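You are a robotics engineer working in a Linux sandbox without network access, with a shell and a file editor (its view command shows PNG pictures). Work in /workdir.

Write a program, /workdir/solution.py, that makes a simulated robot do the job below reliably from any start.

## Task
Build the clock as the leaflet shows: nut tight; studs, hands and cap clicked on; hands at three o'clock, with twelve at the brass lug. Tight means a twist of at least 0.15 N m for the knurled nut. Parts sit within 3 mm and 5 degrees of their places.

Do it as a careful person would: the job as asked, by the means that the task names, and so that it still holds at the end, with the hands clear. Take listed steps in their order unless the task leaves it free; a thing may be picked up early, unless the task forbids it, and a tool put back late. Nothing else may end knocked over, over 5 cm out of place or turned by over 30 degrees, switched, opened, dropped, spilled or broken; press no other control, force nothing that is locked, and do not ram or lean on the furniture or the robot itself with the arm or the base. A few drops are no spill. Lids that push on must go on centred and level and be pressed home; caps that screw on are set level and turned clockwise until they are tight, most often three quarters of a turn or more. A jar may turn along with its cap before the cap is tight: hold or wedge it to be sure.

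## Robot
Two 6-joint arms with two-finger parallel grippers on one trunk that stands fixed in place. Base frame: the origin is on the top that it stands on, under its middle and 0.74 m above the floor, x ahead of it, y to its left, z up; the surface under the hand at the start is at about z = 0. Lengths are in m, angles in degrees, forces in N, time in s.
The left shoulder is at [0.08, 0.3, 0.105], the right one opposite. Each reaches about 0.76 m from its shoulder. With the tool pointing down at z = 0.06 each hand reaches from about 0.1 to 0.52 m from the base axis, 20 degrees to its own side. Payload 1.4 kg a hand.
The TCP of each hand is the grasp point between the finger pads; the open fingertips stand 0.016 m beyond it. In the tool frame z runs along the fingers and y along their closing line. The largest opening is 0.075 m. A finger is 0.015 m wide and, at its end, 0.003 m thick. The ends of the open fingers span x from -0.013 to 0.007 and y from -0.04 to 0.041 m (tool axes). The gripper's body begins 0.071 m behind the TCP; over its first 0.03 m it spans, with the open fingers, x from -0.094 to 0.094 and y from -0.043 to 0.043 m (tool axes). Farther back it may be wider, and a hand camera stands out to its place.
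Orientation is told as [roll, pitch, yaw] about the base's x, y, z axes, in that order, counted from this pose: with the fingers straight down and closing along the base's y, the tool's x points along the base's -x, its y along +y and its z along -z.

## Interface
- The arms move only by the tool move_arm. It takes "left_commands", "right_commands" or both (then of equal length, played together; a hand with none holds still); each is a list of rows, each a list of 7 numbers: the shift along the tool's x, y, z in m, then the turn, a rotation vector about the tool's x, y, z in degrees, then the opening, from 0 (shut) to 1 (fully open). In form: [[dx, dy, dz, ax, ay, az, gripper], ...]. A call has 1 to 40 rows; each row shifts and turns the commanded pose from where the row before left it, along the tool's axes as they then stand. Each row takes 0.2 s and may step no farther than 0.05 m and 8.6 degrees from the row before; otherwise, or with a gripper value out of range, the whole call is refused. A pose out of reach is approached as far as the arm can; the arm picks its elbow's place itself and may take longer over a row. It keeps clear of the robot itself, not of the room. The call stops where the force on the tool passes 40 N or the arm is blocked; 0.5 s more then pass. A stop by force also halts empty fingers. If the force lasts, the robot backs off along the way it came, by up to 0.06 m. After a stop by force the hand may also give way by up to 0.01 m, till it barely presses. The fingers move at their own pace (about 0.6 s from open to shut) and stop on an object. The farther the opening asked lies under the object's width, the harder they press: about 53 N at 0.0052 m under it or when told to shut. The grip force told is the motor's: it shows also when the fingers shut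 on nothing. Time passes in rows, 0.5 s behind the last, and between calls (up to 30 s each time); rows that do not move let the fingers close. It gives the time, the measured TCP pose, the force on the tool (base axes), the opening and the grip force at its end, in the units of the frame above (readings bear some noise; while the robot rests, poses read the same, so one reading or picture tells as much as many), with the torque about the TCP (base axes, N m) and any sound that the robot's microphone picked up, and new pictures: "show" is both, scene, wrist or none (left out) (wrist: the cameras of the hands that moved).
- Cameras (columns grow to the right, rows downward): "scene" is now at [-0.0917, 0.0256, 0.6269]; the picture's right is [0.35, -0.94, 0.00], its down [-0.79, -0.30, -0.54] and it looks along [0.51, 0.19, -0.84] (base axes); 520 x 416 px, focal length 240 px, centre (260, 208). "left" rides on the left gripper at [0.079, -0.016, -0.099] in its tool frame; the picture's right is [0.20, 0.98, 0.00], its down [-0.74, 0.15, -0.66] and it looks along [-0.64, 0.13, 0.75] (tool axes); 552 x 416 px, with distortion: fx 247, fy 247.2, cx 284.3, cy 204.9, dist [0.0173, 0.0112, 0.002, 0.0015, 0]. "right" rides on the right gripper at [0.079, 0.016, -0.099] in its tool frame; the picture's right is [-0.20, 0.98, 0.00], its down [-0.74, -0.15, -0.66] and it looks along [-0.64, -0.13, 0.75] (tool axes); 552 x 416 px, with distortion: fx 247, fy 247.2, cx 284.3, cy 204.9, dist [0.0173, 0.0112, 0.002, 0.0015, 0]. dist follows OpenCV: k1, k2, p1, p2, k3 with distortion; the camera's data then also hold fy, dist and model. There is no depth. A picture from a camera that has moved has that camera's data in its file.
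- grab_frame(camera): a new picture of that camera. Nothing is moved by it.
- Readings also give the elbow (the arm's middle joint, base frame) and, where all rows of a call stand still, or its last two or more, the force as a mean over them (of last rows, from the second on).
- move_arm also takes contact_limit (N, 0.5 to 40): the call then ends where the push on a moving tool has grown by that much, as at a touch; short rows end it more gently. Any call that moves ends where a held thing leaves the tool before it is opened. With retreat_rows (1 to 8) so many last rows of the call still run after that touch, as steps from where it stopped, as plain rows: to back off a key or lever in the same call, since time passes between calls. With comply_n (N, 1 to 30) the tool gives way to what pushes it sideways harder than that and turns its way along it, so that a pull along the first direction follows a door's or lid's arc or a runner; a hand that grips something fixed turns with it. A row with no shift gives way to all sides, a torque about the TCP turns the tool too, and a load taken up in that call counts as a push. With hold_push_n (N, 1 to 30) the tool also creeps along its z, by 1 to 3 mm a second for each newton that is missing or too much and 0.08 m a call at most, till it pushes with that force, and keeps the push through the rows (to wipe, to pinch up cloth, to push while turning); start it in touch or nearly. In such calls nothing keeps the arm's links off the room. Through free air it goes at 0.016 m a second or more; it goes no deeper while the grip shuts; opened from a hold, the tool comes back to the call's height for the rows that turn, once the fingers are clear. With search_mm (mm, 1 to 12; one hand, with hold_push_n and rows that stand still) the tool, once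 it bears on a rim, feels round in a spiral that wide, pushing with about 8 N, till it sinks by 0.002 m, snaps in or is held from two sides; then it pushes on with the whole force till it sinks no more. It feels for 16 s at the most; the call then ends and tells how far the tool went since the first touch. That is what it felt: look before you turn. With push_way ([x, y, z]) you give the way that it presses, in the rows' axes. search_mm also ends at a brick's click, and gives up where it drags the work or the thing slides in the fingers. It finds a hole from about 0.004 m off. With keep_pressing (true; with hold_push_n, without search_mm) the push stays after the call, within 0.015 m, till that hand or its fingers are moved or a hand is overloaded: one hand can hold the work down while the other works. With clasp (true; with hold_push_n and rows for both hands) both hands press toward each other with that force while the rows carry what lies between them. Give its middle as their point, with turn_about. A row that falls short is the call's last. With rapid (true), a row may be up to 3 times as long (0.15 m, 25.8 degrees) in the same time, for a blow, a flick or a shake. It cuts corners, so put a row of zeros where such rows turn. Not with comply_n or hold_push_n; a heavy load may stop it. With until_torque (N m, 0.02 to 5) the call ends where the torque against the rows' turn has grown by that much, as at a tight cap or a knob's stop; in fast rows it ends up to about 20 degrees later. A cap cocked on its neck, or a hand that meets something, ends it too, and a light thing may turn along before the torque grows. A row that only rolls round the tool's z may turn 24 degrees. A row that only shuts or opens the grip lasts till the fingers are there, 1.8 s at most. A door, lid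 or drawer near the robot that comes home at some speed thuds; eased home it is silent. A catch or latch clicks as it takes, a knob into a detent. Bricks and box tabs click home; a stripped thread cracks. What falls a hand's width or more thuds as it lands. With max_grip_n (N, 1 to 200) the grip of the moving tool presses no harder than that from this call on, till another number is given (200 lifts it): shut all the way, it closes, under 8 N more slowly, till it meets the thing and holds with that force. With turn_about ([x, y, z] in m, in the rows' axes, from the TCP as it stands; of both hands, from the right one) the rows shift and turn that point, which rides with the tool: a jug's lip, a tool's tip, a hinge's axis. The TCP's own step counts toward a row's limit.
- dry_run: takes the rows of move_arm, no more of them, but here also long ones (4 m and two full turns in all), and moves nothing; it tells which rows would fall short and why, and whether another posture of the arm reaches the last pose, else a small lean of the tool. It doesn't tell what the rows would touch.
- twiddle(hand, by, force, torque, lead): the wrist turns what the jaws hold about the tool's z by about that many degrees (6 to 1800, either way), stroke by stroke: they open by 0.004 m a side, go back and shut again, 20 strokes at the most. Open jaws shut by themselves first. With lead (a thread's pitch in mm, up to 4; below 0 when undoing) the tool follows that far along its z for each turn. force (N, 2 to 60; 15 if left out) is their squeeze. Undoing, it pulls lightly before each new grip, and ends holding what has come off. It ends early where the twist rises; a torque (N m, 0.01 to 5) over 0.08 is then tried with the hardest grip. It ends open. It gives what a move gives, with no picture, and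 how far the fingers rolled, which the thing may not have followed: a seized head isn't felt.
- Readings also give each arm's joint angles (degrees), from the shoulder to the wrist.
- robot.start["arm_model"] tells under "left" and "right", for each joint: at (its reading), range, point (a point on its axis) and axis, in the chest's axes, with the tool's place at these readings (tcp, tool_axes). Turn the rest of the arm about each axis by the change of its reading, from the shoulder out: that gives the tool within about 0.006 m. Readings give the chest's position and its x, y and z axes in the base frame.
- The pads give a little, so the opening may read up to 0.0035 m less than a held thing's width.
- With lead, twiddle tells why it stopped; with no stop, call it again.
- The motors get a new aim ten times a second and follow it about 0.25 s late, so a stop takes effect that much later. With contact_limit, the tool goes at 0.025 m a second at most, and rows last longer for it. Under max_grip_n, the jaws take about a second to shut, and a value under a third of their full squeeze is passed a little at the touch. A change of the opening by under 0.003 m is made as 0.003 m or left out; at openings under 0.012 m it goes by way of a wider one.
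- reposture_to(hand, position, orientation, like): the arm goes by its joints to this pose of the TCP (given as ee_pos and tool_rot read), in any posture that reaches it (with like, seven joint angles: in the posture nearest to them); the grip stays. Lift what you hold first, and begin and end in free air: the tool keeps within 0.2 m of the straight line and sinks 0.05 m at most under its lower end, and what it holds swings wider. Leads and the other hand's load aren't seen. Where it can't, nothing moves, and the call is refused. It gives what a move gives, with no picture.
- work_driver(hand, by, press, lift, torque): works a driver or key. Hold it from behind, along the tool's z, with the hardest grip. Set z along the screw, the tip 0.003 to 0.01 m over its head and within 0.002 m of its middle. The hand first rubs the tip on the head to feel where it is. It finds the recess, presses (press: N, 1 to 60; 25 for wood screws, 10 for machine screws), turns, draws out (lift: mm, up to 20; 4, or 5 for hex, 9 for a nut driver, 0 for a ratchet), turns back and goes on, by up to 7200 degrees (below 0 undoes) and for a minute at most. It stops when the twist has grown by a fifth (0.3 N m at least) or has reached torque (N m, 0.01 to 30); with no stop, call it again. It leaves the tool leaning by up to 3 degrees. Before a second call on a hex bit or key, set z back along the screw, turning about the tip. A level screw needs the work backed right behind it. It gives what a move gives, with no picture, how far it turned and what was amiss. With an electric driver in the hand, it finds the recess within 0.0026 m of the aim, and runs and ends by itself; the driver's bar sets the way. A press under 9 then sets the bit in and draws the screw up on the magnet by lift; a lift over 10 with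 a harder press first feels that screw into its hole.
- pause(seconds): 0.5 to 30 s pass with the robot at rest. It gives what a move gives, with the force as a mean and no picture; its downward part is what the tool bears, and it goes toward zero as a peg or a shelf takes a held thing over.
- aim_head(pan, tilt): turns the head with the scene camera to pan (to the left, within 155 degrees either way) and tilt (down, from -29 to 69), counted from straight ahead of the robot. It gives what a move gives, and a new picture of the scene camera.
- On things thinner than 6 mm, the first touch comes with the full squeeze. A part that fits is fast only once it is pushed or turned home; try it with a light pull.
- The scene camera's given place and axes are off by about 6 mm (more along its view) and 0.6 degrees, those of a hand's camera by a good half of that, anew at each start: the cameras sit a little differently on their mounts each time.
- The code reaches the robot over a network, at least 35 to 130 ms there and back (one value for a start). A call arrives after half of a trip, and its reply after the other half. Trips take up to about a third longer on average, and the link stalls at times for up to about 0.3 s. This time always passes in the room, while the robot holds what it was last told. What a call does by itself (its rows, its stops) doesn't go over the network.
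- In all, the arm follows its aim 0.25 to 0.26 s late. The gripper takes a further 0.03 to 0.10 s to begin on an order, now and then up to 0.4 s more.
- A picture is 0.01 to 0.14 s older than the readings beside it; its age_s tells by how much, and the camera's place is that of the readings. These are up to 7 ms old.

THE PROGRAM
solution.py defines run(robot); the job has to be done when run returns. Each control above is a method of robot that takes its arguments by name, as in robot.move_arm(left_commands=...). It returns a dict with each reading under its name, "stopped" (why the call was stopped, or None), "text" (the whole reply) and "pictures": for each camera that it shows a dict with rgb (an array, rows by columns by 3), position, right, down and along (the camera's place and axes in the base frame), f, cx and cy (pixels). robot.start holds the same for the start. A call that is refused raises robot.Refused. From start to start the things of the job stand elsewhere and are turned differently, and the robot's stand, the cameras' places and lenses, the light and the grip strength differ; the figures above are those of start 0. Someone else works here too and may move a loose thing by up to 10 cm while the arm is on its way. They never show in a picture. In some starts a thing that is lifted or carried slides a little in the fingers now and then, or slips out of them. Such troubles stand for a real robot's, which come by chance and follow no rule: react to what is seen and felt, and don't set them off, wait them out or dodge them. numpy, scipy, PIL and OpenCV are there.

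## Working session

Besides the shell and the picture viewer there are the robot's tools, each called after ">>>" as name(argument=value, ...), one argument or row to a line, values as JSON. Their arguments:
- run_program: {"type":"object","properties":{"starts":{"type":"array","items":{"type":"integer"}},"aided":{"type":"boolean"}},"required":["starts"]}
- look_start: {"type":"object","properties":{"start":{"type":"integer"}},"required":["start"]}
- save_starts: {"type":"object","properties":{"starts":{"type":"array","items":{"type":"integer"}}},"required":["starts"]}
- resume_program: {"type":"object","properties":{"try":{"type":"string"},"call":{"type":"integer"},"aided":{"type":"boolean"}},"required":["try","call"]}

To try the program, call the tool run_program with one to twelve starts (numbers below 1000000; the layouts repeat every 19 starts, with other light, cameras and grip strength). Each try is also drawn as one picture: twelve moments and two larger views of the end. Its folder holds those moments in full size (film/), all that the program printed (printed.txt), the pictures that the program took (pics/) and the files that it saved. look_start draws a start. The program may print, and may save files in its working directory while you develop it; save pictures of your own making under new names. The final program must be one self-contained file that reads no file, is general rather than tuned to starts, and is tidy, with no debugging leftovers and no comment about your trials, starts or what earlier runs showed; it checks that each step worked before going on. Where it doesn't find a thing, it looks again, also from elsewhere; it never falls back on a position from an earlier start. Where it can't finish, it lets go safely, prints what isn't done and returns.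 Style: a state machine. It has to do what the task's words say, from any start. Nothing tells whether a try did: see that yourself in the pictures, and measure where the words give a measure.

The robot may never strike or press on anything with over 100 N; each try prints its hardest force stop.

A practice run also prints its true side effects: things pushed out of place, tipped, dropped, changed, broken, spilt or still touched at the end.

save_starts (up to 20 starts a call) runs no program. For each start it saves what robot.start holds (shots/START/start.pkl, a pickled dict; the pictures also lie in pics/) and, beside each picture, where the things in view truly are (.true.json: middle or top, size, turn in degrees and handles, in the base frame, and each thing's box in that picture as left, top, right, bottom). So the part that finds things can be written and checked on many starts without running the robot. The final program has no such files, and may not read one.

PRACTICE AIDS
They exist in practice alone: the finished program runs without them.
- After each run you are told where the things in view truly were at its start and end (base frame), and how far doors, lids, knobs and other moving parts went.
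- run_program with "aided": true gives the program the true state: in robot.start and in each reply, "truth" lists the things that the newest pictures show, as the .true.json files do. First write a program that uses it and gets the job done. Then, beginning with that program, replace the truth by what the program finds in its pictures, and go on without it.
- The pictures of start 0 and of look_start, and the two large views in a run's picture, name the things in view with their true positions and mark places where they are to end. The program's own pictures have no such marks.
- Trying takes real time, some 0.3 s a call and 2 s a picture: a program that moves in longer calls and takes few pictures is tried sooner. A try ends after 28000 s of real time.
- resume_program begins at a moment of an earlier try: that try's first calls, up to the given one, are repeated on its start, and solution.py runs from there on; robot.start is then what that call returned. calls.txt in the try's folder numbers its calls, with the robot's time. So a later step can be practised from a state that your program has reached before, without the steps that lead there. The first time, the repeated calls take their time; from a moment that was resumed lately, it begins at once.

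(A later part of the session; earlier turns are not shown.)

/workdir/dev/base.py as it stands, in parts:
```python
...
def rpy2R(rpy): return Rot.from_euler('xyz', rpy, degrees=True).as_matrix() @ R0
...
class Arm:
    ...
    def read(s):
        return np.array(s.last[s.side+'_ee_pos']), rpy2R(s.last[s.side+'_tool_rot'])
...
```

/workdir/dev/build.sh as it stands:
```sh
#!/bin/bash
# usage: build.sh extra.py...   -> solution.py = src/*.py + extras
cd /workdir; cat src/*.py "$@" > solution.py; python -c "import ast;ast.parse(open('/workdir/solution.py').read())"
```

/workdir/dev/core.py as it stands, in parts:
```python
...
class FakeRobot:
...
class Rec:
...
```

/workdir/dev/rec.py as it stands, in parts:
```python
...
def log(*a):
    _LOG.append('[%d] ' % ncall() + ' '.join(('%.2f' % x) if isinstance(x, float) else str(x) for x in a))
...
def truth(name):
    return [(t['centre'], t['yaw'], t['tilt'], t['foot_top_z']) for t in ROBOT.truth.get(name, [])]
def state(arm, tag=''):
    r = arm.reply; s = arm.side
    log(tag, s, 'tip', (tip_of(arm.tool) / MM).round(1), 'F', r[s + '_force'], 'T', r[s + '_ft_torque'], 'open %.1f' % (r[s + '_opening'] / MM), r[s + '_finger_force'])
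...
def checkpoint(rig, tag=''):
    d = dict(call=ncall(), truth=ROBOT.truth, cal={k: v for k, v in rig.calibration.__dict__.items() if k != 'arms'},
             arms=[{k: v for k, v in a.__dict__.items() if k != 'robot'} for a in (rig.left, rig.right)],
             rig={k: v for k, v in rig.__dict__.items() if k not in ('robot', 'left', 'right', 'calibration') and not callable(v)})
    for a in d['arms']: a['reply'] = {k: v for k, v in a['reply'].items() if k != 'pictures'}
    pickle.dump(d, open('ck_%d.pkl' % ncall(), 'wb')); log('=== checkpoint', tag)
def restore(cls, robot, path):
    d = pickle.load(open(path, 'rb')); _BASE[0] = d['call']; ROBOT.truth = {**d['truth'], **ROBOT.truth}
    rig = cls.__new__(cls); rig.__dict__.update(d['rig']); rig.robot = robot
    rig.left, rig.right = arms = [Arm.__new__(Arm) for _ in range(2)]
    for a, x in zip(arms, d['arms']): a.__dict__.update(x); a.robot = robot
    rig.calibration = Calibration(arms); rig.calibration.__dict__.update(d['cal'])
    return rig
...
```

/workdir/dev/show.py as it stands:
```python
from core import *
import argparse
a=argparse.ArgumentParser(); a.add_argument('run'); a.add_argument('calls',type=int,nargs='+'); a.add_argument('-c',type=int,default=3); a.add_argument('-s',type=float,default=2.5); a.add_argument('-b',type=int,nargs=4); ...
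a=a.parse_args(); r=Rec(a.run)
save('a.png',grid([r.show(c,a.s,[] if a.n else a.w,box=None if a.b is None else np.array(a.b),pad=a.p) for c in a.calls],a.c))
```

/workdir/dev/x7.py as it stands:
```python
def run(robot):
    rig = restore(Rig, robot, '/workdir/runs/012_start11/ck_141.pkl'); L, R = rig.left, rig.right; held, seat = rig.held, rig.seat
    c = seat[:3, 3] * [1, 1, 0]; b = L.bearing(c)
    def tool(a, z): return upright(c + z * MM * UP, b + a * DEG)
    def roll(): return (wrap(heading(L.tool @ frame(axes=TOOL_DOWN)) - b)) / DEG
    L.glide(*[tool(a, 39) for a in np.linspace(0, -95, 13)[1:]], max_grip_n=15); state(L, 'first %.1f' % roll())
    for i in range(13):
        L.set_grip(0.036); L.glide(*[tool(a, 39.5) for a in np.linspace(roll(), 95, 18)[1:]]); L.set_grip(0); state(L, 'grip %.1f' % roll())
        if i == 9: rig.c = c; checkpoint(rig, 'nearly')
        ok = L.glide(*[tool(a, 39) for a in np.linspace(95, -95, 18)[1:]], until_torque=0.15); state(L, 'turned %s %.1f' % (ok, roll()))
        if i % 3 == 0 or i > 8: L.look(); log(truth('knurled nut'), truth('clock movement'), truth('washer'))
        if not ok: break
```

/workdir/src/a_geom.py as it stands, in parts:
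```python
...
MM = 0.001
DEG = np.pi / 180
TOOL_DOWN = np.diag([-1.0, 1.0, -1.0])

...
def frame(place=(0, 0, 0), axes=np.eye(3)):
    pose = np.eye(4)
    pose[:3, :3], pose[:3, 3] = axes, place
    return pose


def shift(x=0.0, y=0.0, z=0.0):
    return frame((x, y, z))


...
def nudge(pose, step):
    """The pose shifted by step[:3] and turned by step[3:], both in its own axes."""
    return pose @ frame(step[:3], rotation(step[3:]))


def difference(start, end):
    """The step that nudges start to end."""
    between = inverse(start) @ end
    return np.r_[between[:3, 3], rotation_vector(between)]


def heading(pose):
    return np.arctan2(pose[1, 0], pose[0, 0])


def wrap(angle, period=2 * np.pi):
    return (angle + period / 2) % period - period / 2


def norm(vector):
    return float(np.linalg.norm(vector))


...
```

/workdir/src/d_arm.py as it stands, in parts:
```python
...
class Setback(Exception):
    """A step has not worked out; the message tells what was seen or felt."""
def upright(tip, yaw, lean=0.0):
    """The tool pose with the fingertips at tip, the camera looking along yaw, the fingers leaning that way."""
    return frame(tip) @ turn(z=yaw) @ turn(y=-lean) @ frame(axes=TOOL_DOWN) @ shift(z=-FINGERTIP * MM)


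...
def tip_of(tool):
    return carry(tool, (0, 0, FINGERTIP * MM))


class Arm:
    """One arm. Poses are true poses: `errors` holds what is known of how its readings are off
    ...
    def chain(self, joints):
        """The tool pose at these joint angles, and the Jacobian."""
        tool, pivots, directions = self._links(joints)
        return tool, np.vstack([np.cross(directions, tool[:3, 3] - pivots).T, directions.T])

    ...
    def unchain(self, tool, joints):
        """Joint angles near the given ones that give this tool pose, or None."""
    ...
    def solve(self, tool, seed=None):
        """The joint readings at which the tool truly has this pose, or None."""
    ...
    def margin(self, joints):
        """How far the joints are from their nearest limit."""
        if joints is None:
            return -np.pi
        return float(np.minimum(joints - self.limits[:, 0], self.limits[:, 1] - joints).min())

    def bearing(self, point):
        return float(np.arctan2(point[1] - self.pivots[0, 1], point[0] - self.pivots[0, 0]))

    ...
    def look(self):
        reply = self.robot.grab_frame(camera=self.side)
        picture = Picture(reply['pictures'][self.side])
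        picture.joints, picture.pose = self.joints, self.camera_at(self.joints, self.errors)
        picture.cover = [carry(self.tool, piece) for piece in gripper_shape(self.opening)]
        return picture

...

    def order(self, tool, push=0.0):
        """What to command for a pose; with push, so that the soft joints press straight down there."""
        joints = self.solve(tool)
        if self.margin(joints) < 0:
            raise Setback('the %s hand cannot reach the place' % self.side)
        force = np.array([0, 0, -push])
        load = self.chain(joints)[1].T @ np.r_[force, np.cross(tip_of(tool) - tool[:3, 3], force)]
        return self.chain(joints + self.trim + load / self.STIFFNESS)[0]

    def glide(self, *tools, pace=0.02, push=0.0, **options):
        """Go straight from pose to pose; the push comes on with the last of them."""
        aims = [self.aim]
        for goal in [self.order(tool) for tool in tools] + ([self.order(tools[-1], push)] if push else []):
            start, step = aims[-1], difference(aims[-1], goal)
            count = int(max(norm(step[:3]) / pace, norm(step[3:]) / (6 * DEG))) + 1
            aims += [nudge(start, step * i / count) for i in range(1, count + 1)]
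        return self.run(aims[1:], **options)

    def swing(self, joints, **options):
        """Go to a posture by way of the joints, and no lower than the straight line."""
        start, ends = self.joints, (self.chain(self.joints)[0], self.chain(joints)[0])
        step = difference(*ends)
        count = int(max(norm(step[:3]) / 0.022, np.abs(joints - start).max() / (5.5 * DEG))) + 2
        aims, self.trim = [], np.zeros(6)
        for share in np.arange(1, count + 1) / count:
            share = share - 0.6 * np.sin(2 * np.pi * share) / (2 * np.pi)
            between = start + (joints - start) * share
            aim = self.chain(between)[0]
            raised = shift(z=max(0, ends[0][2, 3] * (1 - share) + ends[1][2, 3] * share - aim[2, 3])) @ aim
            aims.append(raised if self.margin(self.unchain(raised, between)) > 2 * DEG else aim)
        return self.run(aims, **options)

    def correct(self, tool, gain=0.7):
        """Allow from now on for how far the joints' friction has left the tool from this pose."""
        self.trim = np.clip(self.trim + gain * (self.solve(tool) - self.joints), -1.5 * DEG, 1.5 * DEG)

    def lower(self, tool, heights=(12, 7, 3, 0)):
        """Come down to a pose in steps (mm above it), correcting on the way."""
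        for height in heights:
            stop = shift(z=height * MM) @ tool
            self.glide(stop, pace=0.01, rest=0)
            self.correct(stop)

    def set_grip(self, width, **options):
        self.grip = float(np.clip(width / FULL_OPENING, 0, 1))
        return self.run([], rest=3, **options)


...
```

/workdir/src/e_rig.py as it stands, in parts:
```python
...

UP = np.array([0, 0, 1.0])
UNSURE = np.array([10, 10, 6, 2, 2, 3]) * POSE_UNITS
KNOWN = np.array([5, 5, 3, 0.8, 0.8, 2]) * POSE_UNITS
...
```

>>> resume_program(
  try="012_start11",
  call=141,
  aided=true,
)

```text
start 11: the program ran to its end; ended at 226 s after 2 calls; force stops 0; side effects: none; picture: runs/014_start11/film.png
truly, at the start (base frame, m): clock movement middle [0.5, 0.004, 0.027], turned 25.0 degrees; poured clock face middle [0.387, 0.367, 0.034], turned -99.0 degrees; washer middle [0.354, -0.009, 0.018], turned -71.0 degrees; hour hand middle [0.318, -0.029, 0.019], turned -71.0 degrees; minute hand middle [0.308, -0.12, 0.019], turned 19.0 degrees; centre cap middle [0.393, -0.122, 0.021], turned -71.0 degrees; drying puck middle [0.387, 0.367, 0.015], turned -119.0 degrees; clock case middle [0.357, 0.15, 0.021], turned -90.0 degrees; long frame rail middle [0.332, 0.505, 0.011], turned 0.0 degrees; peg board middle [0.318, -0.085, 0.01], turned -71.0 degrees; short frame rail middle [0.332, 0.554, 0.011], turned 0.0 degrees; long frame rail middle [0.332, 0.603, 0.011], turned 0.0 degrees; clock leaflet middle [0.67, 0.08, 0.133], turned -93.0 degrees; short frame rail middle [0.332, 0.652, 0.011], turned 0.0 degrees
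truly, at the end (base frame, m): clock movement middle [0.333, 0.15, 0.037], turned -90.0 degrees; poured clock face middle [0.336, 0.15, 0.03], turned -90.0 degrees; washer middle [0.337, 0.149, 0.036], turned -81.0 degrees; knurled nut middle [0.337, 0.15, 0.046], turned 124.0 degrees; hour hand middle [0.318, -0.029, 0.019], turned -71.0 degrees; minute hand middle [0.308, -0.12, 0.019], turned 19.0 degrees; centre cap middle [0.393, -0.122, 0.021], turned -71.0 degrees; clock case middle [0.356, 0.149, 0.021], turned -90.0 degrees; drying puck middle [0.388, 0.368, 0.015], turned -119.0 degrees; peg board middle [0.318, -0.085, 0.01], turned -71.0 degrees; clock leaflet middle [0.67, 0.08, 0.133], turned -93.0 degrees; short frame rail middle [0.332, 0.554, 0.011], turned 0.0 degrees
ution.py", line 889, in run
    L.set_grip(0.036); L.glide(*[tool(a, 39.5) for a in np.linspace(roll(), 95, 18)[1:]]); L.set_grip(0); state(L, 'grip %.1f' % roll())
                       ~~~~~~~^^^^^^^^^^^^^^^^^^^^^^^^^^^^^^^^^^^^^^^^^^^^^^^^^^^^^^^^^^^
  File "solution.py", line 576, in glide
    for goal in [self.order(tool) for tool in tools] + ([self.order(tools[-1], push)] if push else []):
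                 ~~~~~~~~~~^^^^^^
  File "solution.py", line 568, in order
    raise Setback('the %s hand cannot reach the place' % self.side)
<run_path>.Setback: the left hand cannot reach the place
```

```bash
cd /workdir; cat $(ls -d runs/*_start11 | tail -1)/log.txt | cut -c1-300
```

```text
[142] first -95.0 left tip [337.7 147.1  42.3] F [1.0, -1.5, 3.5] T [-0.03, 0.11, 0.0] open 21.6 18.30
[143] Traceback (most recent call last):
  File "solution.py", line 961, in run
    try: _run(ROBOT)
         ~~~~^^^^^^^
  File "solution.py", line 889, in run
    L.set_grip(0.036); L.glide(*[tool(a, 39.5) for a in np.linspace(roll(), 95, 18)[1:]]); L.set_grip(0); state(L, 'grip %.1f' % roll())
                       ~~~~~~~^^^^^^^^^^^^^^^^^^^^^^^^^^^^^^^^^^^^^^^^^^^^^^^^^^^^^^^^^^^
  File "solution.py", line 576, in glide
    for goal in [self.order(tool) for tool in tools] + ([self.order(tools[-1], push)] if push else []):
                 ~~~~~~~~~~^^^^^^
  File "solution.py", line 568, in order
    raise Setback('the %s hand cannot reach the place' % self.side)
<run_path>.Setback: the left hand cannot reach the place
```

```bash
cd /workdir && python - <<'E'
s=open('src/d_arm.py').read()
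old=s[s.index('    def order(self'):s.index('    def swing(self')]
new='''    def glide(self, *tools, pace=0.02, push=0.0, **options):
        """Go straight from pose to pose; with push, so that the soft joints press straight down at the last."""
        joints, goals, aims = self.joints, [], [self.aim]
        for tool in tools:
            joints = self.solve(tool, joints)
            if self.margin(joints) < 0:
                raise Setback('the %s hand cannot reach the place' % self.side)
            goals.append(self.chain(joints + self.trim)[0])
        if push:
            load = self.chain(joints)[1].T @ np.r_[-push * UP, np.cross(tip_of(tool) - tool[:3, 3], -push * UP)]
            goals.append(self.chain(joints + self.trim + load / self.STIFFNESS)[0])
        for goal in goals:
            start, step = aims[-1], difference(aims[-1], goal)
            count = int(max(norm(step[:3]) / pace, norm(step[3:]) / (8 * DEG))) + 1
            aims += [nudge(start, step * i / count) for i in range(1, count + 1)]
        return self.run(aims[1:], **options)

'''
s=s.replace(old,new)
open('src/d_arm.py','w').write(s)
s=open('src/e_rig.py').read().replace("UP = np.array([0, 0, 1.0])\n","");open('src/e_rig.py','w').write(s)
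s=open('src/a_geom.py').read().replace("TOOL_DOWN =","UP = np.array([0, 0, 1.0])\nTOOL_DOWN =");open('src/a_geom.py','w').write(s)
E
sed -i 's/, 18)\[1:\]/, 26)[1:]/g' dev/x7.py; dev/build.sh dev/x6lib.py dev/x7.py dev/rec.py
```

```text
(no output)
```

>>> resume_program(
  try="012_start11",
  call=141,
  aided=true,
)

```text
start 11: the program ran to its end; ended at 302 s after 23 calls; force stops 0; side effects: clock nut is still touched; picture: runs/015_start11/film.png
truly, at the start (base frame, m): clock movement middle [0.5, 0.004, 0.027], turned 25.0 degrees; poured clock face middle [0.387, 0.367, 0.034], turned -99.0 degrees; washer middle [0.354, -0.009, 0.018], turned -71.0 degrees; hour hand middle [0.318, -0.029, 0.019], turned -71.0 degrees; minute hand middle [0.308, -0.12, 0.019], turned 19.0 degrees; centre cap middle [0.393, -0.122, 0.021], turned -71.0 degrees; drying puck middle [0.387, 0.367, 0.015], turned -119.0 degrees; clock case middle [0.357, 0.15, 0.021], turned -90.0 degrees; long frame rail middle [0.332, 0.505, 0.011], turned 0.0 degrees; peg board middle [0.318, -0.085, 0.01], turned -71.0 degrees; short frame rail middle [0.332, 0.554, 0.011], turned 0.0 degrees; long frame rail middle [0.332, 0.603, 0.011], turned 0.0 degrees; clock leaflet middle [0.67, 0.08, 0.133], turned -93.0 degrees; short frame rail middle [0.332, 0.652, 0.011], turned 0.0 degrees
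truly, at the end (base frame, m): clock movement middle [0.333, 0.15, 0.037], turned -90.0 degrees; poured clock face middle [0.337, 0.149, 0.03], turned -90.0 degrees; washer middle [0.336, 0.15, 0.036], turned -51.0 degrees; knurled nut middle [0.337, 0.15, 0.044], turned 112.0 degrees; hour stud middle [0.238, -0.043, 0.022], turned -71.0 degrees; hour hand middle [0.318, -0.029, 0.019], turned -71.0 degrees; minute hand middle [0.308, -0.12, 0.019], turned 19.0 degrees; centre cap middle [0.393, -0.122, 0.021], turned -71.0 degrees; clock case middle [0.357, 0.15, 0.021], turned -90.0 degrees; drying puck middle [0.388, 0.368, 0.015], turned -119.0 degrees; peg board middle [0.318, -0.085, 0.01], turned -71.0 degrees; clock leaflet middle [0.67, 0.08, 0.133], turned -93.0 degrees; long frame rail middle [0.332, 0.505, 0.011], turned 0.0 degrees; short frame rail middle [0.332, 0.554, 0.011], turned 0.0 degrees
```

```bash
cd /workdir; cat $(ls -d runs/*_start11 | tail -1)/log.txt | cut -c1-300
```

```text
[142] first -94.6 left tip [338.1 147.5  42.1] F [-0.9, -0.2, 3.1] T [-0.11, -0.06, 0.02] open 21.6 18.30
[145] grip 94.5 left tip [337.1 147.5  38.6] F [-1.3, -0.6, 0.2] T [-0.02, -0.02, -0.03] open 22.6 10.30
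[146] turned True -94.7 left tip [337.4 147.   37.9] F [-1.0, -0.1, 0.9] T [-0.07, -0.01, 0.01] open 21.8 13.80
[147] [([0.336, 0.15, 0.045], -56.0, 0, [0.042, 0.048])] [([0.332, 0.15, 0.037], -91.0, 0, [0.01, 0.063])] [([0.336, 0.15, 0.036], -60.0, 0, [0.034, 0.037])]
[150] grip 94.4 left tip [337.6 148.2  38.2] F [0.8, -0.7, 1.9] T [0.02, 0.04, 0.02] open 22.6 9.50
[151] turned True -95.0 left tip [337.2 147.1  37.5] F [-0.5, 0.0, -0.2] T [-0.07, -0.12, 0.06] open 21.8 13.10
[154] grip 94.5 left tip [337.8 148.7  37.8] F [0.2, 0.2, 0.9] T [0.0, 0.06, -0.02] open 22.6 14.80
[155] turned True -95.2 left tip [337.1 146.9  37.5] F [0.8, -0.4, 0.0] T [-0.01, -0.08, 0.07] open 21.8 11.20
[158] grip 94.4 left tip [337.5 149.1  38.1] F [0.3, -0.3, 0.1] T [0.03, 0.02, 0.02] open 22.9 10.00
[159] turned True -95.3 left tip [337.6 145.4  41.5] F [0.3, -0.8, 0.3] T [-0.01, -0.01, -0.01] open 21.6 13.40
[160] [([0.337, 0.149, 0.046], 121.0, 1, [0.042, 0.049])] [([0.333, 0.149, 0.039], -90.0, 1, [0.011, 0.066])] [([0.338, 0.149, 0.037], -67.0, 1, [0.036, 0.039])]
[163] grip 94.3 left tip [338.1 148.8  36.6] F [-0.3, 0.1, 0.2] T [-0.04, -0.03, 0.01] open 25.5 9.20
[164]   ~ move_arm stopped in row 3 (left hand): the held thing left the tool; the commanded pose is now the measured one
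[164] turned False 73.6 left tip [338.6 148.7  38.7] F [-2.7, 0.6, 0.2] T [0.05, -0.04, 0.04] open 21.6 12.00
```

```bash
cd /workdir/dev && python - <<'E'
from core import *
r=Rec('015')
for c in (142,146,151,155,159,163,164):
    n,kw,rep=r.calls[c-1]
    print(c,rep['time_s'],len(kw['left_commands']),rep['left_ee_pos'],rep['left_tool_rot'],rep['left_joint angles'],[l for l in rep['text'].split('\n') if not l.startswith(('time_s','left_','right_','chest','head'))])
E
python show.py 015 147 160 -c 2 -s 4 -b 170 130 360 300 -n
```

```text
142 222.3 13 [0.333, 0.1446, 0.0581] [2.6, -1.2, -121.1] [37.2, 9.0, 0.0, 110.1, 58.2, 89.1, -83.9] ["left joints allow a turn about the tool's z of: [30.0, -210.0]"]
146 237.4 26 [0.3324, 0.1441, 0.0539] [2.4, -1.4, -121.2] [37.2, 9.4, 0.0, 110.7, 57.4, 88.9, -84.0] ["left joints allow a turn about the tool's z of: [30.0, -210.0]"]
151 255.1 26 [0.3322, 0.1442, 0.0535] [2.3, -1.5, -121.5] [37.1, 9.3, 0.0, 110.7, 57.4, 88.7, -84.3] ["left joints allow a turn about the tool's z of: [30.0, -210.0]"]
155 272.6 26 [0.3322, 0.1441, 0.0535] [2.4, -1.7, -121.7] [37.0, 9.3, 0.0, 110.8, 57.4, 88.5, -84.6] ["left joints allow a turn about the tool's z of: [30.0, -210.0]"]
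159 291.4 26 [0.3325, 0.1426, 0.0576] [3.2, -1.8, -121.8] [37.2, 8.6, 0.0, 110.7, 57.4, 88.5, -84.5] ["left joints allow a turn about the tool's z of: [30.0, -210.0]"]
163 300.4 3 [0.3382, 0.1464, 0.0544] [-2.7, 0.8, 67.8] [20.5, 9.2, 0.0, 111.1, 57.0, 89.2, 88.3] ["left joints allow a turn about the tool's z of: [220.0, -20.0]"]
164 301.6 26 [0.3383, 0.1459, 0.0559] [-3.3, 0.2, 47.1] [20.8, 12.2, 0.0, 107.1, 57.7, 88.6, 68.0] ["left joints allow a turn about the tool's z of: [200.0, -40.0]", 'stopped in row 3 (left hand): the held thing left the tool; the commanded pose is now the measured one']
```

View /workdir/pics/a.png

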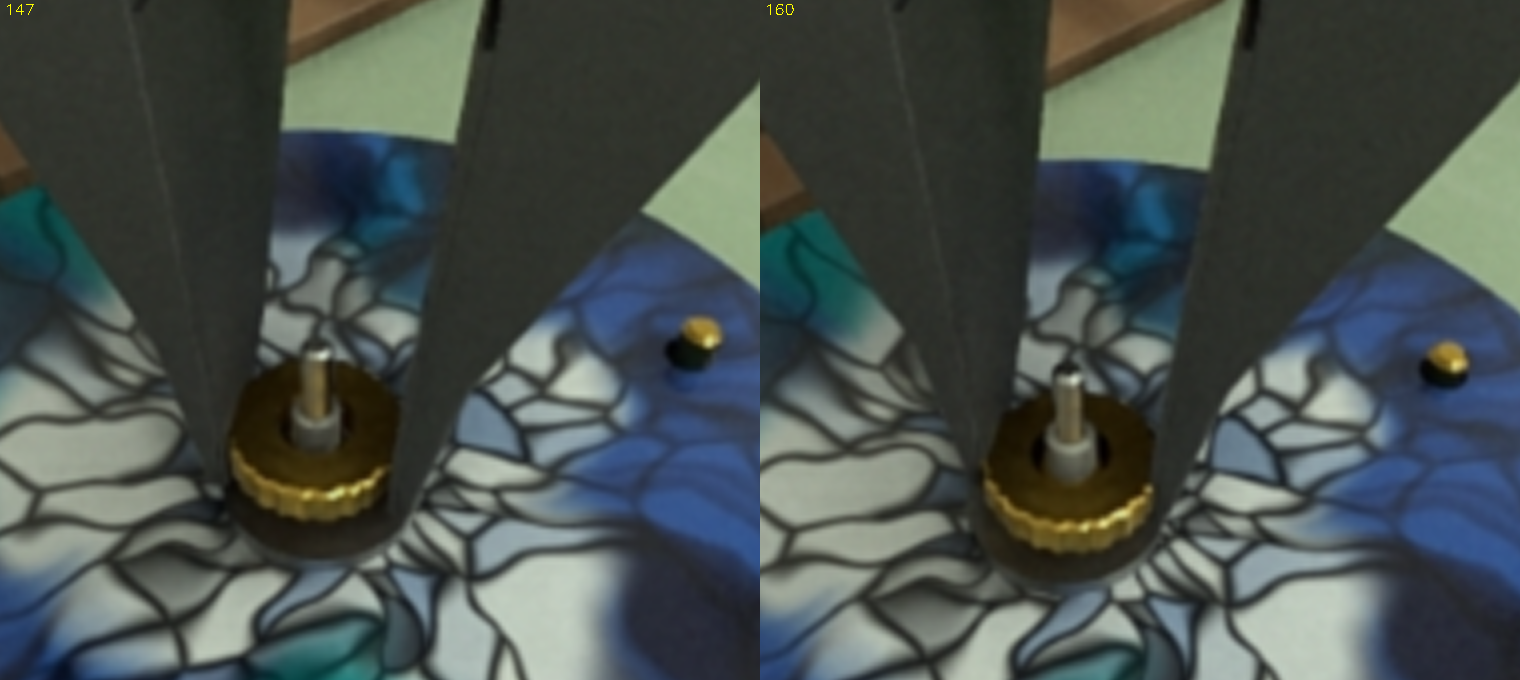

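```bash
cd /workdir/dev && cat > t14.py <<'E'
from core import *
import sys
r=Rec(sys.argv[1]); side=sys.argv[2]
ck=pickle.load(open(sys.argv[3],'rb')) if len(sys.argv)>3 else None
def tool(rep): return frame(rep[side+'_ee_pos'],rpy2R(rep[side+'_tool_rot']))
aim=ck['arms'][side=='right']['aim'] if ck else tool(r.start)
A=Arm(FakeRobot(int(r.dir.split('start')[-1]) % 19),side)
for i,(n,kw,rep) in enumerate(r.calls,1):
    if n!='move_arm' or side+'_commands' not in kw: continue
    a0=aim
    for row in kw[side+'_commands']: aim=nudge(aim,np.r_[row[:3],np.radians(row[3:6])])
    t=tool(rep); q=A.unchain(t,np.radians(rep[side+'_joint angles'])[A.real]); qa=A.unchain(aim,q)
    print(i,len(kw[side+'_commands']),'moved',((aim-a0)[:3,3]/MM).round(1),'err',((t-aim)[:3,3]/MM).round(1),'q',np.degrees(q-qa).round(2) if qa is not None else None,'open %.1f'%(rep[side+'_opening']/MM))
    if rep['stopped']: aim=t
E
python t14.py 012 left ../runs/011_start11/ck_88.pkl; python t14.py 015 left ../runs/012_start11/ck_141.pkl
```

```text
91 10 moved [  49.1 -176.5  -59.8] err [-0.6  1.   2.4] q [-0.09 -0.88  0.93 -0.46 -0.16 -0.06] open 46.0
92 4 moved [ -0.    0.  -38.5] err [-0.4  0.7 -2.1] q [-0.08 -0.03  0.54 -0.34 -0.15 -0.04] open 46.0
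94 2 moved [  2.5  -5.2 -16. ] err [-0.5  0.3  4.4] q [-0.03 -0.99  0.66 -0.3  -0.13 -0.  ] open 46.0
95 2 moved [  0.3  -0.2 -11.1] err [-0.3  0.7  1.9] q [-0.11 -0.28  0.07  0.17 -0.24 -0.15] open 46.0
96 1 moved [-0.  -0.3 -5.2] err [-0.6  0.6 -0.1] q [-0.02 -0.04  0.12  0.09 -0.07 -0.09] open 46.0
97 3 moved [0. 0. 0.] err [-0.5  0.3 -0.5] q [ 0.03 -0.17  0.41 -0.25  0.04  0.05] open 26.5
99 4 moved [ 0.  -0.3 23.9] err [-0.3  0.5 -0.7] q [-0.06 -0.26  0.61 -0.42 -0.15 -0.12] open 26.5
101 4 moved [-1.   1.3 50.8] err [-0.4  0.4 -2.9] q [ 0.01  0.01  0.65 -0.44  0.   -0.15] open 26.5
102 9 moved [-15.1 161.6  -2. ] err [-1.8 -0.8 -0.5] q [ 0.18 -0.11  0.28 -0.01 -0.16  0.14] open 26.5
103 3 moved [  0.   -0.  -19.2] err [-1.6 -0.8  1.3] q [ 0.18 -0.58  0.43 -0.19 -0.14  0.13] open 26.5
105 1 moved [ 0.2 -0.3 -9. ] err [-1.1 -1.   2.4] q [ 0.17 -0.49  0.06  0.09 -0.14  0.12] open 26.5
106 1 moved [ 0.7  0.8 -5.7] err [-1.1 -1.3  1.9] q [ 0.16 -0.68  0.4  -0.3  -0.25  0.08] open 26.5
107 1 moved [ 0.2  0.4 -4.1] err [-1.6 -0.2 -0. ] q [ 0.06 -0.2   0.28  0.   -0.19  0.06] open 26.5
109 3 moved [ 0.5 -0.7 -5.7] err [-1.2 -0.   0.3] q [ 0.12 -0.23  0.24 -0.01  0.04  0.05] open 26.5
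110 3 moved [-0.  0. -5.] err [-0.5 -0.4  1.5] q [ 0.12 -0.31  0.03  0.07  0.05  0.06] open 26.5
111 3 moved [ 0. -0. -4.] err [-0.3 -0.3  5.3] q [ 0.1  -0.57 -0.51  0.78  0.05  0.03] open 26.5
112 3 moved [-0.  0. -4.] err [-0.3 -0.5  9.1] q [ 0.12 -0.77 -1.14  1.61  0.05  0.06] open 26.5
113 2 moved [-0.  0. -2.] err [-0.5 -0.3 11. ] q [ 0.12 -1.49 -0.7   1.28  0.08  0.06] open 26.5
115 3 moved [0. 0. 0.] err [-1.7 -0.   6. ] q [ 0.17 -1.2   0.12  0.47  0.07  0.1 ] open 44.5
116 4 moved [-0.3  0.4 50.5] err [-2.1  0.3 -2. ] q [ 0.02 -0.1   0.62 -0.21 -0.22 -0.  ] open 44.5
118 2 moved [-2.1  0.3  5.3] err [-1.9  1.5 -2.4] q [-0.08 -0.21  0.85 -0.34 -0.01  0.02] open 41.3
119 17 moved [  35.4 -212.9    4.3] err [-1.2  1.1  1. ] q [ 0.05 -1.16  1.8  -1.1   0.12 -0.08] open 41.3
120 4 moved [  0.8  -1.  -38. ] err [-0.8 -0.7  2.9] q [ 0.04 -0.32 -0.04  0.04 -0.25 -0.27] open 41.3
122 2 moved [  1.3  -5.3 -16. ] err [-1.2 -0.2  4.2] q [ 0.04 -0.56  0.11  0.13 -0.23 -0.28] open 41.3
123 2 moved [  0.8   0.2 -10.9] err [-1.2  0.1  0.9] q [-0.03 -0.67  1.08 -0.66 -0.36 -0.08] open 41.3
124 1 moved [ 0.3 -0.2 -4.6] err [-1.2  0.2  2. ] q [-0.09 -0.74  0.99 -0.51 -0.5  -0.02] open 41.3
125 3 moved [0. 0. 0.] err [-1.1  0.4  1.7] q [ 0.05 -0.76  1.   -0.53 -0.    0.01] open 21.3
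127 5 moved [-0.   0.4 24.8] err [-1.8  0.2  1. ] q [-0.02 -1.11  1.88 -1.12 -0.45  0.  ] open 21.3
129 4 moved [-2.5  1.1 47.7] err [-0.4  1.  -4.9] q [ 0.03  0.02  1.   -0.56  0.23 -0.02] open 21.3
130 17 moved [-36.5 216.9  -4.2] err [-1.3 -1.5 -1. ] q [ 0.22  0.27 -0.06  0.16 -0.16  0.28] open 21.3
131 3 moved [  0.   -0.  -14.9] err [-1.  -1.  -0.6] q [ 0.18  0.09  0.04  0.04 -0.05  0.24] open 21.3
133 1 moved [ 0.1 -0.6 -8.9] err [-0.4 -0.6  1.7] q [ 0.04 -0.19 -0.17  0.23 -0.14  0.1 ] open 21.3
134 1 moved [ 0.3  0.4 -5.2] err [-1.1 -0.6  2.4] q [ 0.05 -0.44  0.01  0.21 -0.25  0.15] open 21.3
135 1 moved [ 0.6  0.2 -4.8] err [-0.5 -1.3  1.5] q [ 0.04 -0.31  0.05 -0.04 -0.34  0.27] open 21.3
137 4 moved [-0.2  0.5 -6.6] err [-0.7 -1.1  1.4] q [ 0.11 -0.35  0.11 -0.05 -0.15  0.35] open 21.3
138 3 moved [-0.  0. -5.] err [-0.1 -1.5  1.3] q [ 0.22 -0.36  0.13 -0.25  0.07  0.46] open 21.3
139 3 moved [-0.  0. -4.] err [ 0.  -1.5  5.1] q [ 0.17 -0.72 -0.3   0.34 -0.03  0.41] open 21.3
140 2 moved [-0.  0. -3.] err [ 0.  -1.5  7.8] q [ 0.17 -0.87 -0.74  0.93 -0.03  0.41] open 21.3
142 13 moved [-1.   1.4  3.8] err [-0.5 -1.4  4.4] q [ 0.19 -0.4  -0.59  0.63 -0.12  0.77] open 21.6
143 3 moved [0. 0. 0.] err [-1.2 -1.2  2.6] q [ 0.3  -0.42 -0.12  0.2  -0.01  0.86] open 35.6
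144 26 moved [4.6 0.8 1.9] err [-1.4 -0.3 -0.8] q [ 0.07 -0.07  0.31 -0.16 -0.16 -0.27] open 35.6
145 3 moved [0. 0. 0.] err [-0.9 -1.7  0.9] q [ 0.22 -0.23  0.12 -0.12 -0.26 -0.11] open 22.6
146 26 moved [-4.6 -0.8 -1.9] err [-1.1 -1.9  0.2] q [ 0.21 -0.05 -0.05 -0.08 -0.34  0.69] open 21.8
148 3 moved [0. 0. 0.] err [-1.4 -1.3 -0.7] q [ 0.1  -0.09  0.19 -0.18 -0.47  0.28] open 35.9
149 26 moved [4.6 0.8 1.9] err [-0.9 -1.2 -0.9] q [ 0.35  0.01  0.19 -0.22  0.15 -0.1 ] open 35.9
150 3 moved [0. 0. 0.] err [-0.4 -1.   0.5] q [ 0.12 -0.15  0.1  -0.18 -0.17 -0.31] open 22.6
151 26 moved [-4.6 -0.8 -1.9] err [-1.3 -1.8 -0.2] q [ 0.16 -0.04  0.02 -0.05 -0.47  0.34] open 21.8
152 3 moved [0. 0. 0.] err [-0.8 -1.6  0. ] q [ 0.29 -0.05  0.04 -0.14 -0.06  0.36] open 35.9
153 26 moved [4.6 0.8 1.9] err [-1.8  0.2 -0.4] q [ 0.11 -0.17  0.3  -0.04  0.03 -0.54] open 35.9
154 3 moved [0. 0. 0.] err [-0.2 -0.5  0.2] q [ 0.07 -0.32  0.37 -0.47 -0.07 -0.26] open 22.6
155 26 moved [-4.6 -0.8 -1.9] err [-1.3 -1.9 -0.2] q [ 0.07 -0.17  0.14 -0.16 -0.67  0.06] open 21.8
156 3 moved [0. 0. 0.] err [-1.  -1.4  0. ] q [ 0.12 -0.17  0.14 -0.13 -0.37  0.  ] open 35.9
157 26 moved [4.6 0.8 1.9] err [-0.7 -0.4 -1.4] q [ 0.14  0.03  0.3  -0.35  0.04 -0.3 ] open 35.9
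158 3 moved [0. 0. 0.] err [-0.5 -0.   0.4] q [-0.1  -0.23  0.24 -0.22 -0.28 -0.53] open 22.9
159 26 moved [-4.6 -0.8 -1.9] err [-1.  -3.4  3.9] q [ 0.24 -0.89  0.04 -0.14 -0.69  0.16] open 21.6
161 3 moved [0. 0. 0.] err [-0.7 -3.1  2.9] q [ 0.26 -0.62 -0.02 -0.14 -0.51  0.17] open 35.6
162 26 moved [4.6 0.8 1.9] err [-1.1  0.3 -1.6] q [-0.12  0.09  0.33 -0.32 -0.28 -0.95] open 35.6
163 3 moved [0. 0. 0.] err [ 0.1 -0.4 -1.1] q [ 0.03 -0.07  0.38 -0.63 -0.08 -0.5 ] open 25.5
164 26 moved [-4.6 -0.8 -1.9] err [ 4.8 -0.1  2.2] q [-16.1    2.78  -3.62   0.21  -0.62 152.67] open 21.6
```

```bash
cd /workdir && python - <<'E'
s=open('src/d_arm.py').read()
old=s[s.index('    def lower(self'):s.index('    def set_grip(self')]
new='''    def settle(self, tool, within=0.6 * MM):
        """Go to a pose close by, again and again until the fingertips are there."""
        for _ in range(6):
            self.glide(tool, pace=0.01, rest=0)
            miss = tip_of(self.tool) - tip_of(tool)
            log('   settle', (miss / MM).round(1))
            if max(norm(miss[:2]), 0.7 * abs(miss[2])) < within:
                return True
            self.correct(tool)
        return False

    def lower(self, tool, heights=(10, 4), within=0.6 * MM):
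        """Come down to a pose in steps (mm above it), correcting on the way."""
        for height in heights:
            stop = shift(z=height * MM) @ tool
            self.glide(stop, pace=0.01, rest=0)
            self.correct(stop)
        return self.settle(tool, within)

'''
s=s.replace(old,new).replace("def correct(self, tool, gain=0.7)","def correct(self, tool, gain=0.5)")
open('src/d_arm.py','w').write(s)
E
cat > dev/x7.py <<'E'
def run(robot):
    rig = restore(Rig, robot, '/workdir/runs/012_start11/ck_141.pkl'); L, R = rig.left, rig.right; held, seat = rig.held, rig.seat
    c = seat[:3, 3] * [1, 1, 0]; b = L.bearing(c)
    def tool(a, z): return upright(c + (z - 0.8) * MM * UP, b + a * DEG)
    def roll(): return (wrap(heading(L.tool @ frame(axes=TOOL_DOWN)) - b)) / DEG
    L.glide(*[tool(a, 41) for a in np.linspace(0, -95, 13)[1:]], max_grip_n=20); state(L, 'first %.1f' % roll())
    for i in range(13):
        z = max(40.5, 44 - 0.52 * i)
        L.set_grip(0.036); L.glide(*[tool(a, z + 1) for a in np.linspace(roll(), 95, 26)[1:]], rest=0); L.settle(tool(95, z), 1 * MM); L.set_grip(0); state(L, 'grip %.1f' % roll())
        if i >= 9: rig.c = c; checkpoint(rig, 'nearly')
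        ok = L.glide(*[tool(a, z - (95 - a) / 360) for a in np.linspace(95, -95, 26)[1:]], until_torque=0.15); state(L, 'turned %s %.1f' % (ok, roll()))
        if i % 3 == 0 or i > 8: L.look(); log(truth('knurled nut'), truth('clock movement'), truth('washer'))
        if not ok: break
E
dev/build.sh dev/x6lib.py dev/x7.py dev/rec.py
```

```text
(no output)
```

>>> resume_program(
  try="012_start11",
  call=141,
  aided=true,
)

```text
start 11: the program ran to its end; ended at 418 s after 72 calls; force stops 0; side effects: clock nut is still touched; picture: runs/016_start11/film.png
truly, at the start (base frame, m): clock movement middle [0.5, 0.004, 0.027], turned 25.0 degrees; poured clock face middle [0.387, 0.367, 0.034], turned -99.0 degrees; washer middle [0.354, -0.009, 0.018], turned -71.0 degrees; hour hand middle [0.318, -0.029, 0.019], turned -71.0 degrees; minute hand middle [0.308, -0.12, 0.019], turned 19.0 degrees; centre cap middle [0.393, -0.122, 0.021], turned -71.0 degrees; drying puck middle [0.387, 0.367, 0.015], turned -119.0 degrees; clock case middle [0.357, 0.15, 0.021], turned -90.0 degrees; long frame rail middle [0.332, 0.505, 0.011], turned 0.0 degrees; peg board middle [0.318, -0.085, 0.01], turned -71.0 degrees; short frame rail middle [0.332, 0.554, 0.011], turned 0.0 degrees; long frame rail middle [0.332, 0.603, 0.011], turned 0.0 degrees; clock leaflet middle [0.67, 0.08, 0.133], turned -93.0 degrees; short frame rail middle [0.332, 0.652, 0.011], turned 0.0 degrees
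truly, at the end (base frame, m): clock movement middle [0.332, 0.151, 0.037], turned -91.0 degrees; poured clock face middle [0.336, 0.151, 0.03], turned -91.0 degrees; washer middle [0.337, 0.151, 0.035], turned -82.0 degrees; knurled nut middle [0.336, 0.15, 0.04], turned -142.0 degrees; hour hand middle [0.318, -0.029, 0.019], turned -71.0 degrees; minute hand middle [0.308, -0.12, 0.019], turned 19.0 degrees; centre cap middle [0.393, -0.122, 0.021], turned -71.0 degrees; clock case middle [0.356, 0.151, 0.021], turned -91.0 degrees; drying puck middle [0.388, 0.368, 0.015], turned -119.0 degrees; peg board middle [0.318, -0.085, 0.01], turned -71.0 degrees; clock leaflet middle [0.67, 0.08, 0.133], turned -93.0 degrees; long frame rail middle [0.332, 0.505, 0.011], turned 0.0 degrees; short frame rail middle [0.332, 0.554, 0.011], turned 0.0 degrees
```

```bash
cd /workdir; cat $(ls -d runs/*_start11 | tail -1)/log.txt | cut -c1-300
```

```text
[142] first -95.0 left tip [337.9 147.3  42.3] F [-0.2, -0.2, 2.5] T [-0.1, 0.0, 0.02] open 21.6 23.10
[145]    settle [-1.3 -0.  -1.9]
[146]    settle [-0.7  0.4 -1.8]
[147]    settle [-0.4  0.  -1.2]
[148] grip 95.4 left tip [338.4 149.1  42. ] F [1.7, -0.4, -1.0] T [-0.02, 0.01, -0.01] open 22.6 16.80
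[149] turned True -94.6 left tip [337.  146.3  41.4] F [-0.7, 1.0, 0.3] T [0.02, 0.02, 0.01] open 21.6 16.00
[150] [([0.337, 0.15, 0.045], -56.0, 0, [0.042, 0.048])] [([0.333, 0.15, 0.037], -90.0, 0, [0.01, 0.063])] [([0.337, 0.15, 0.036], -80.0, 0, [0.034, 0.037])]
[153]    settle [ 0.3  0.1 -0.2]
[154] grip 95.2 left tip [338.2 148.2  42.6] F [-0.5, 0.8, 0.1] T [0.06, 0.04, -0.03] open 22.6 16.70
[155] turned True -94.9 left tip [337.3 146.6  42.1] F [1.5, -0.8, 0.7] T [0.05, 0.11, 0.03] open 21.6 16.30
[158]    settle [ 1.  -0.5  0.4]
[159]    settle [-0.3  0.5 -1.5]
[160]    settle [-0.6  0.5 -1. ]
[161] grip 95.5 left tip [337.4 148.7  42.3] F [0.8, -1.2, 0.3] T [0.06, 0.02, 0.02] open 22.6 16.40
[162] turned True -94.3 left tip [337.5 147.9  41.8] F [1.6, -2.6, 1.0] T [0.09, 0.11, 0.05] open 21.6 16.30
[165]    settle [-0.7 -0.4  0. ]
[166] grip 95.4 left tip [337.1 148.4  41.4] F [-1.0, -0.7, -0.5] T [-0.01, 0.0, 0.02] open 22.6 16.20
[167] turned True -94.4 left tip [337.7 148.1  40.6] F [-0.8, 0.9, -0.3] T [0.0, 0.06, -0.01] open 21.6 16.20
[168] [([0.336, 0.15, 0.044], 124.0, 0, [0.041, 0.047])] [([0.332, 0.15, 0.037], -91.0, 0, [0.01, 0.063])] [([0.337, 0.149, 0.036], -81.0, 0, [0.034, 0.037])]
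[171]    settle [-1.2 -0.   0.2]
[172]    settle [-0.7 -0.1  0.5]
[173] grip 95.3 left tip [337.8 148.4  41.5] F [0.6, 0.1, 0.0] T [0.02, -0.01, -0.01] open 22.6 16.00
[174] turned True -94.5 left tip [337.1 147.4  40.9] F [0.0, -0.7, 0.1] T [0.05, 0.09, 0.01] open 21.6 16.50
[177]    settle [-0.3 -0.3 -0.5]
[178] grip 95.3 left tip [337.6 148.3  40.6] F [-1.0, -0.4, 0.3] T [0.01, -0.02, 0.02] open 22.6 15.90
[179] turned True -94.7 left tip [337.3 147.   40.2] F [2.3, -1.9, 0.7] T [0.04, 0.12, 0.06] open 21.6 16.60
[182]    settle [-0.1 -0.5  0.8]
[183] grip 95.2 left tip [337.7 147.9  40.7] F [-0.4, -0.8, 0.4] T [0.03, -0.01, 0.0] open 22.6 16.00
[184] turned True -94.9 left tip [337.1 147.3  40. ] F [1.2, -0.6, 1.6] T [0.05, 0.1, -0.03] open 21.6 16.90
[185] [([0.336, 0.15, 0.042], -56.0, 0, [0.039, 0.045])] [([0.332, 0.15, 0.037], -91.0, 0, [0.01, 0.063])] [([0.337, 0.149, 0.036], -81.0, 0, [0.034, 0.037])]
[188]    settle [ 0.1 -0.1 -0. ]
[189] grip 95.1 left tip [337.7 147.9  39.7] F [0.5, 0.7, 0.2] T [0.02, 0.05, -0.02] open 22.6 15.90
[190] turned True -94.8 left tip [337.2 147.1  38.7] F [2.0, -1.9, 0.5] T [0.02, 0.16, 0.04] open 21.6 16.60
[193]    settle [-0.2 -0.4  0.8]
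[194] grip 95.3 left tip [337.8 148.2  40.4] F [-1.5, -0.3, -0.1] T [0.04, -0.01, 0.02] open 22.6 16.00
[195] turned True -94.6 left tip [337.7 148.1  39.4] F [-0.3, 0.3, 0.5] T [0.03, 0.05, 0.04] open 21.6 16.70
[198]    settle [ 0.3 -0.4  0.9]
[199] grip 95.3 left tip [337.6 148.3  39.7] F [-0.2, 0.4, 0.1] T [0.01, -0.06, -0.01] open 22.6 15.90
[199] === checkpoint nearly
[200] turned True -94.5 left tip [337.8 147.9  38.8] F [-1.0, 2.3, -0.9] T [0.07, 0.01, 0.02] open 21.6 16.70
[201] [([0.336, 0.15, 0.041], 124.0, 0, [0.038, 0.044])] [([0.332, 0.15, 0.037], -91.0, 0, [0.01, 0.063])] [([0.336, 0.15, 0.036], -81.0, 0, [0.034, 0.037])]
[204]    settle [ 0.3 -0.3  0.5]
[205] grip 95.4 left tip [337.8 148.4  39.6] F [-2.0, -0.2, 0.1] T [0.03, 0.0, 0.03] open 22.6 16.30
[205] === checkpoint nearly
[206] turned True -94.6 left tip [337.3 147.   38.9] F [2.6, -2.2, 1.5] T [0.03, 0.14, -0.03] open 21.6 16.30
[207] [([0.336, 0.15, 0.04], -56.0, 0, [0.037, 0.043])] [([0.332, 0.15, 0.037], -91.0, 0, [0.01, 0.063])] [([0.337, 0.15, 0.036], -81.0, 0, [0.034, 0.037])]
[210]    settle [0.1 0.2 0.6]
[211] grip 95.5 left tip [338.3 148.8  40.4] F [-0.7, 0.2, 0.2] T [0.03, -0.01, 0.05] open 22.4 16.50
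[211] === checkpoint nearly
[212]   ~ move_arm stopped in row 14 (left hand): the torque grew by the amount asked; the commanded pose is now the measured one
[212] turned False -2.3 left tip [337.3 147.8  40. ] F [1.7, -0.8, 0.1] T [0.02, 0.01, 0.04] open 21.6 16.60
[213] [([0.336, 0.15, 0.04], -142.0, 0, [0.037, 0.043])] [([0.332, 0.151, 0.037], -91.0, 0, [0.01, 0.063])] [([0.337, 0.151, 0.035], -82.0, 0, [0.034, 0.037])]
```

```bash
cd /workdir && cat > dev/x7.py <<'E'
def run(robot):
    rig = restore(Rig, robot, '/workdir/runs/016_start11/ck_211.pkl'); L, R = rig.left, rig.right
    c = rig.c; b = L.bearing(c)
    def tool(a, z=40.5): return upright(c + (z - 0.8) * MM * UP, b + a * DEG)
    def roll(): return (wrap(heading(L.tool @ frame(axes=TOOL_DOWN)) - b)) / DEG
    def note(a, look=False):
        T = [L.reply['left_ft_torque'][2]]
        if look: L.look()
        log('aim %.1f at %.2f' % (a, roll()), 'Tz', T, 'open %.1f' % (L.opening / MM), [t[1] for t in truth('knurled nut') + truth('clock movement') + truth('clock case')] if look else '')
    L.glide(*[tool(a) for a in np.linspace(95, 16, 12)[1:]]); note(16, True)
    for a in np.arange(14, -21, -2): L.glide(tool(a)); note(a, a % 6 == 0)
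    L.set_grip(0.036); L.glide(*[tool(a) for a in np.linspace(-20, 20, 7)[1:]]); L.set_grip(0, max_grip_n=200); note(20, True)
    for a in np.arange(18, -11, -2): L.glide(tool(a)); note(a, a % 6 == 0)
    for a in np.arange(-8, 30, 3): L.glide(tool(a)); note(a, a % 9 == 1)
E
dev/build.sh dev/x6lib.py dev/x7.py dev/rec.py
```

```text
(no output)
```

>>> resume_program(
  try="016_start11",
  call=211,
  aided=true,
)

```text
start 11: the program ran to its end; ended at 469 s after 68 calls; force stops 0; side effects: clock nut is still touched; picture: runs/017_start11/film.png
truly, at the start (base frame, m): clock movement middle [0.5, 0.004, 0.027], turned 25.0 degrees; poured clock face middle [0.387, 0.367, 0.034], turned -99.0 degrees; washer middle [0.354, -0.009, 0.018], turned -71.0 degrees; hour hand middle [0.318, -0.029, 0.019], turned -71.0 degrees; minute hand middle [0.308, -0.12, 0.019], turned 19.0 degrees; centre cap middle [0.393, -0.122, 0.021], turned -71.0 degrees; drying puck middle [0.387, 0.367, 0.015], turned -119.0 degrees; clock case middle [0.357, 0.15, 0.021], turned -90.0 degrees; long frame rail middle [0.332, 0.505, 0.011], turned 0.0 degrees; peg board middle [0.318, -0.085, 0.01], turned -71.0 degrees; short frame rail middle [0.332, 0.554, 0.011], turned 0.0 degrees; long frame rail middle [0.332, 0.603, 0.011], turned 0.0 degrees; clock leaflet middle [0.67, 0.08, 0.133], turned -93.0 degrees; short frame rail middle [0.332, 0.652, 0.011], turned 0.0 degrees
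truly, at the end (base frame, m): clock movement middle [0.333, 0.149, 0.037], turned -89.0 degrees; poured clock face middle [0.336, 0.149, 0.03], turned -89.0 degrees; washer middle [0.337, 0.149, 0.036], turned -80.0 degrees; knurled nut middle [0.337, 0.149, 0.04], turned -114.0 degrees; hour hand middle [0.318, -0.029, 0.019], turned -71.0 degrees; minute hand middle [0.308, -0.12, 0.019], turned 19.0 degrees; centre cap middle [0.393, -0.122, 0.021], turned -71.0 degrees; clock case middle [0.357, 0.149, 0.021], turned -89.0 degrees; drying puck middle [0.388, 0.368, 0.015], turned -119.0 degrees; peg board middle [0.318, -0.085, 0.01], turned -71.0 degrees; clock leaflet middle [0.67, 0.08, 0.133], turned -93.0 degrees; long frame rail middle [0.332, 0.505, 0.011], turned 0.0 degrees; short frame rail middle [0.332, 0.554, 0.011], turned 0.0 degrees
```

```bash
cd /workdir; cat $(ls -d runs/*_start11 | tail -1)/log.txt | cut -c1-300
```

```text
[213] aim 16.0 at 16.83 Tz [0.11] open 21.6 [-125.0, -91.0, -90.0]
[214] aim 14.0 at 15.23 Tz [0.05] open 21.6 
[216] aim 12.0 at 13.33 Tz [0.06] open 21.6 [-128.0, -91.0, -90.0]
[217] aim 10.0 at 11.13 Tz [0.09] open 21.6 
[218] aim 8.0 at 9.43 Tz [0.08] open 21.6 
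[220] aim 6.0 at 7.63 Tz [0.13] open 21.6 [-133.0, -91.0, -90.0]
[221] aim 4.0 at 5.63 Tz [0.12] open 21.6 
[222] aim 2.0 at 3.83 Tz [0.13] open 21.6 
[224] aim 0.0 at 1.43 Tz [0.13] open 21.6 [-138.0, -91.0, -91.0]
[225] aim -2.0 at 0.03 Tz [0.11] open 21.6 
[226] aim -4.0 at -2.06 Tz [0.17] open 21.6 
[228] aim -6.0 at -3.96 Tz [0.18] open 21.6 [-142.0, -92.0, -91.0]
[229] aim -8.0 at -5.66 Tz [0.22] open 21.8 
[230] aim -10.0 at -7.76 Tz [0.18] open 22.1 
[232] aim -12.0 at -9.85 Tz [0.21] open 22.1 [-143.0, -92.0, -91.0]
[233] aim -14.0 at -11.85 Tz [0.17] open 22.4 
[234] aim -16.0 at -13.55 Tz [0.19] open 22.6 
[236] aim -18.0 at -15.85 Tz [0.14] open 22.6 [-144.0, -92.0, -91.0]
[237] aim -20.0 at -17.75 Tz [0.16] open 22.6 
[241] aim 20.0 at 20.33 Tz [0.0] open 22.9 [-143.0, -91.0, -91.0]
[243] aim 18.0 at 19.13 Tz [0.08] open 22.9 [-143.0, -92.0, -91.0]
[244] aim 16.0 at 18.03 Tz [0.21] open 22.9 
[245] aim 14.0 at 16.43 Tz [0.23] open 22.9 
[247] aim 12.0 at 14.53 Tz [0.24] open 22.6 [-146.0, -92.0, -91.0]
[248] aim 10.0 at 12.23 Tz [0.2] open 22.6 
[249] aim 8.0 at 10.13 Tz [0.18] open 22.6 
[251] aim 6.0 at 7.53 Tz [0.09] open 22.4 [-146.0, -92.0, -91.0]
[252] aim 4.0 at 5.33 Tz [0.06] open 22.1 
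[253] aim 2.0 at 2.63 Tz [0.0] open 21.8 
[255] aim 0.0 at 0.54 Tz [-0.09] open 21.6 [-144.0, -90.0, -91.0]
[256] aim -2.0 at -1.26 Tz [0.01] open 21.3 
[257] aim -4.0 at -2.76 Tz [-0.01] open 21.3 
[259] aim -6.0 at -4.46 Tz [0.14] open 21.3 [-146.0, -92.0, -91.0]
[260] aim -8.0 at -5.46 Tz [0.2] open 21.1 
[261] aim -10.0 at -7.36 Tz [0.27] open 21.1 
[263] aim -8.0 at -7.16 Tz [-0.01] open 21.1 [-148.0, -92.0, -91.0]
[264] aim -5.0 at -5.46 Tz [-0.05] open 21.1 
[265] aim -2.0 at -3.26 Tz [-0.17] open 21.1 
[267] aim 1.0 at -0.56 Tz [-0.18] open 21.1 [-142.0, -88.0, -89.0]
[268] aim 4.0 at 2.43 Tz [-0.19] open 21.1 
[269] aim 7.0 at 5.73 Tz [-0.13] open 21.1 
[271] aim 10.0 at 9.03 Tz [-0.16] open 21.1 [-133.0, -88.0, -89.0]
[272] aim 13.0 at 12.33 Tz [-0.12] open 21.1 
[273] aim 16.0 at 15.53 Tz [-0.11] open 21.3 
[275] aim 19.0 at 18.63 Tz [-0.05] open 21.3 [-122.0, -89.0, -89.0]
[276] aim 22.0 at 21.63 Tz [-0.06] open 21.3 
[277] aim 25.0 at 24.73 Tz [-0.05] open 21.3 
[279] aim 28.0 at 27.63 Tz [-0.04] open 21.3 [-114.0, -89.0, -89.0]
```

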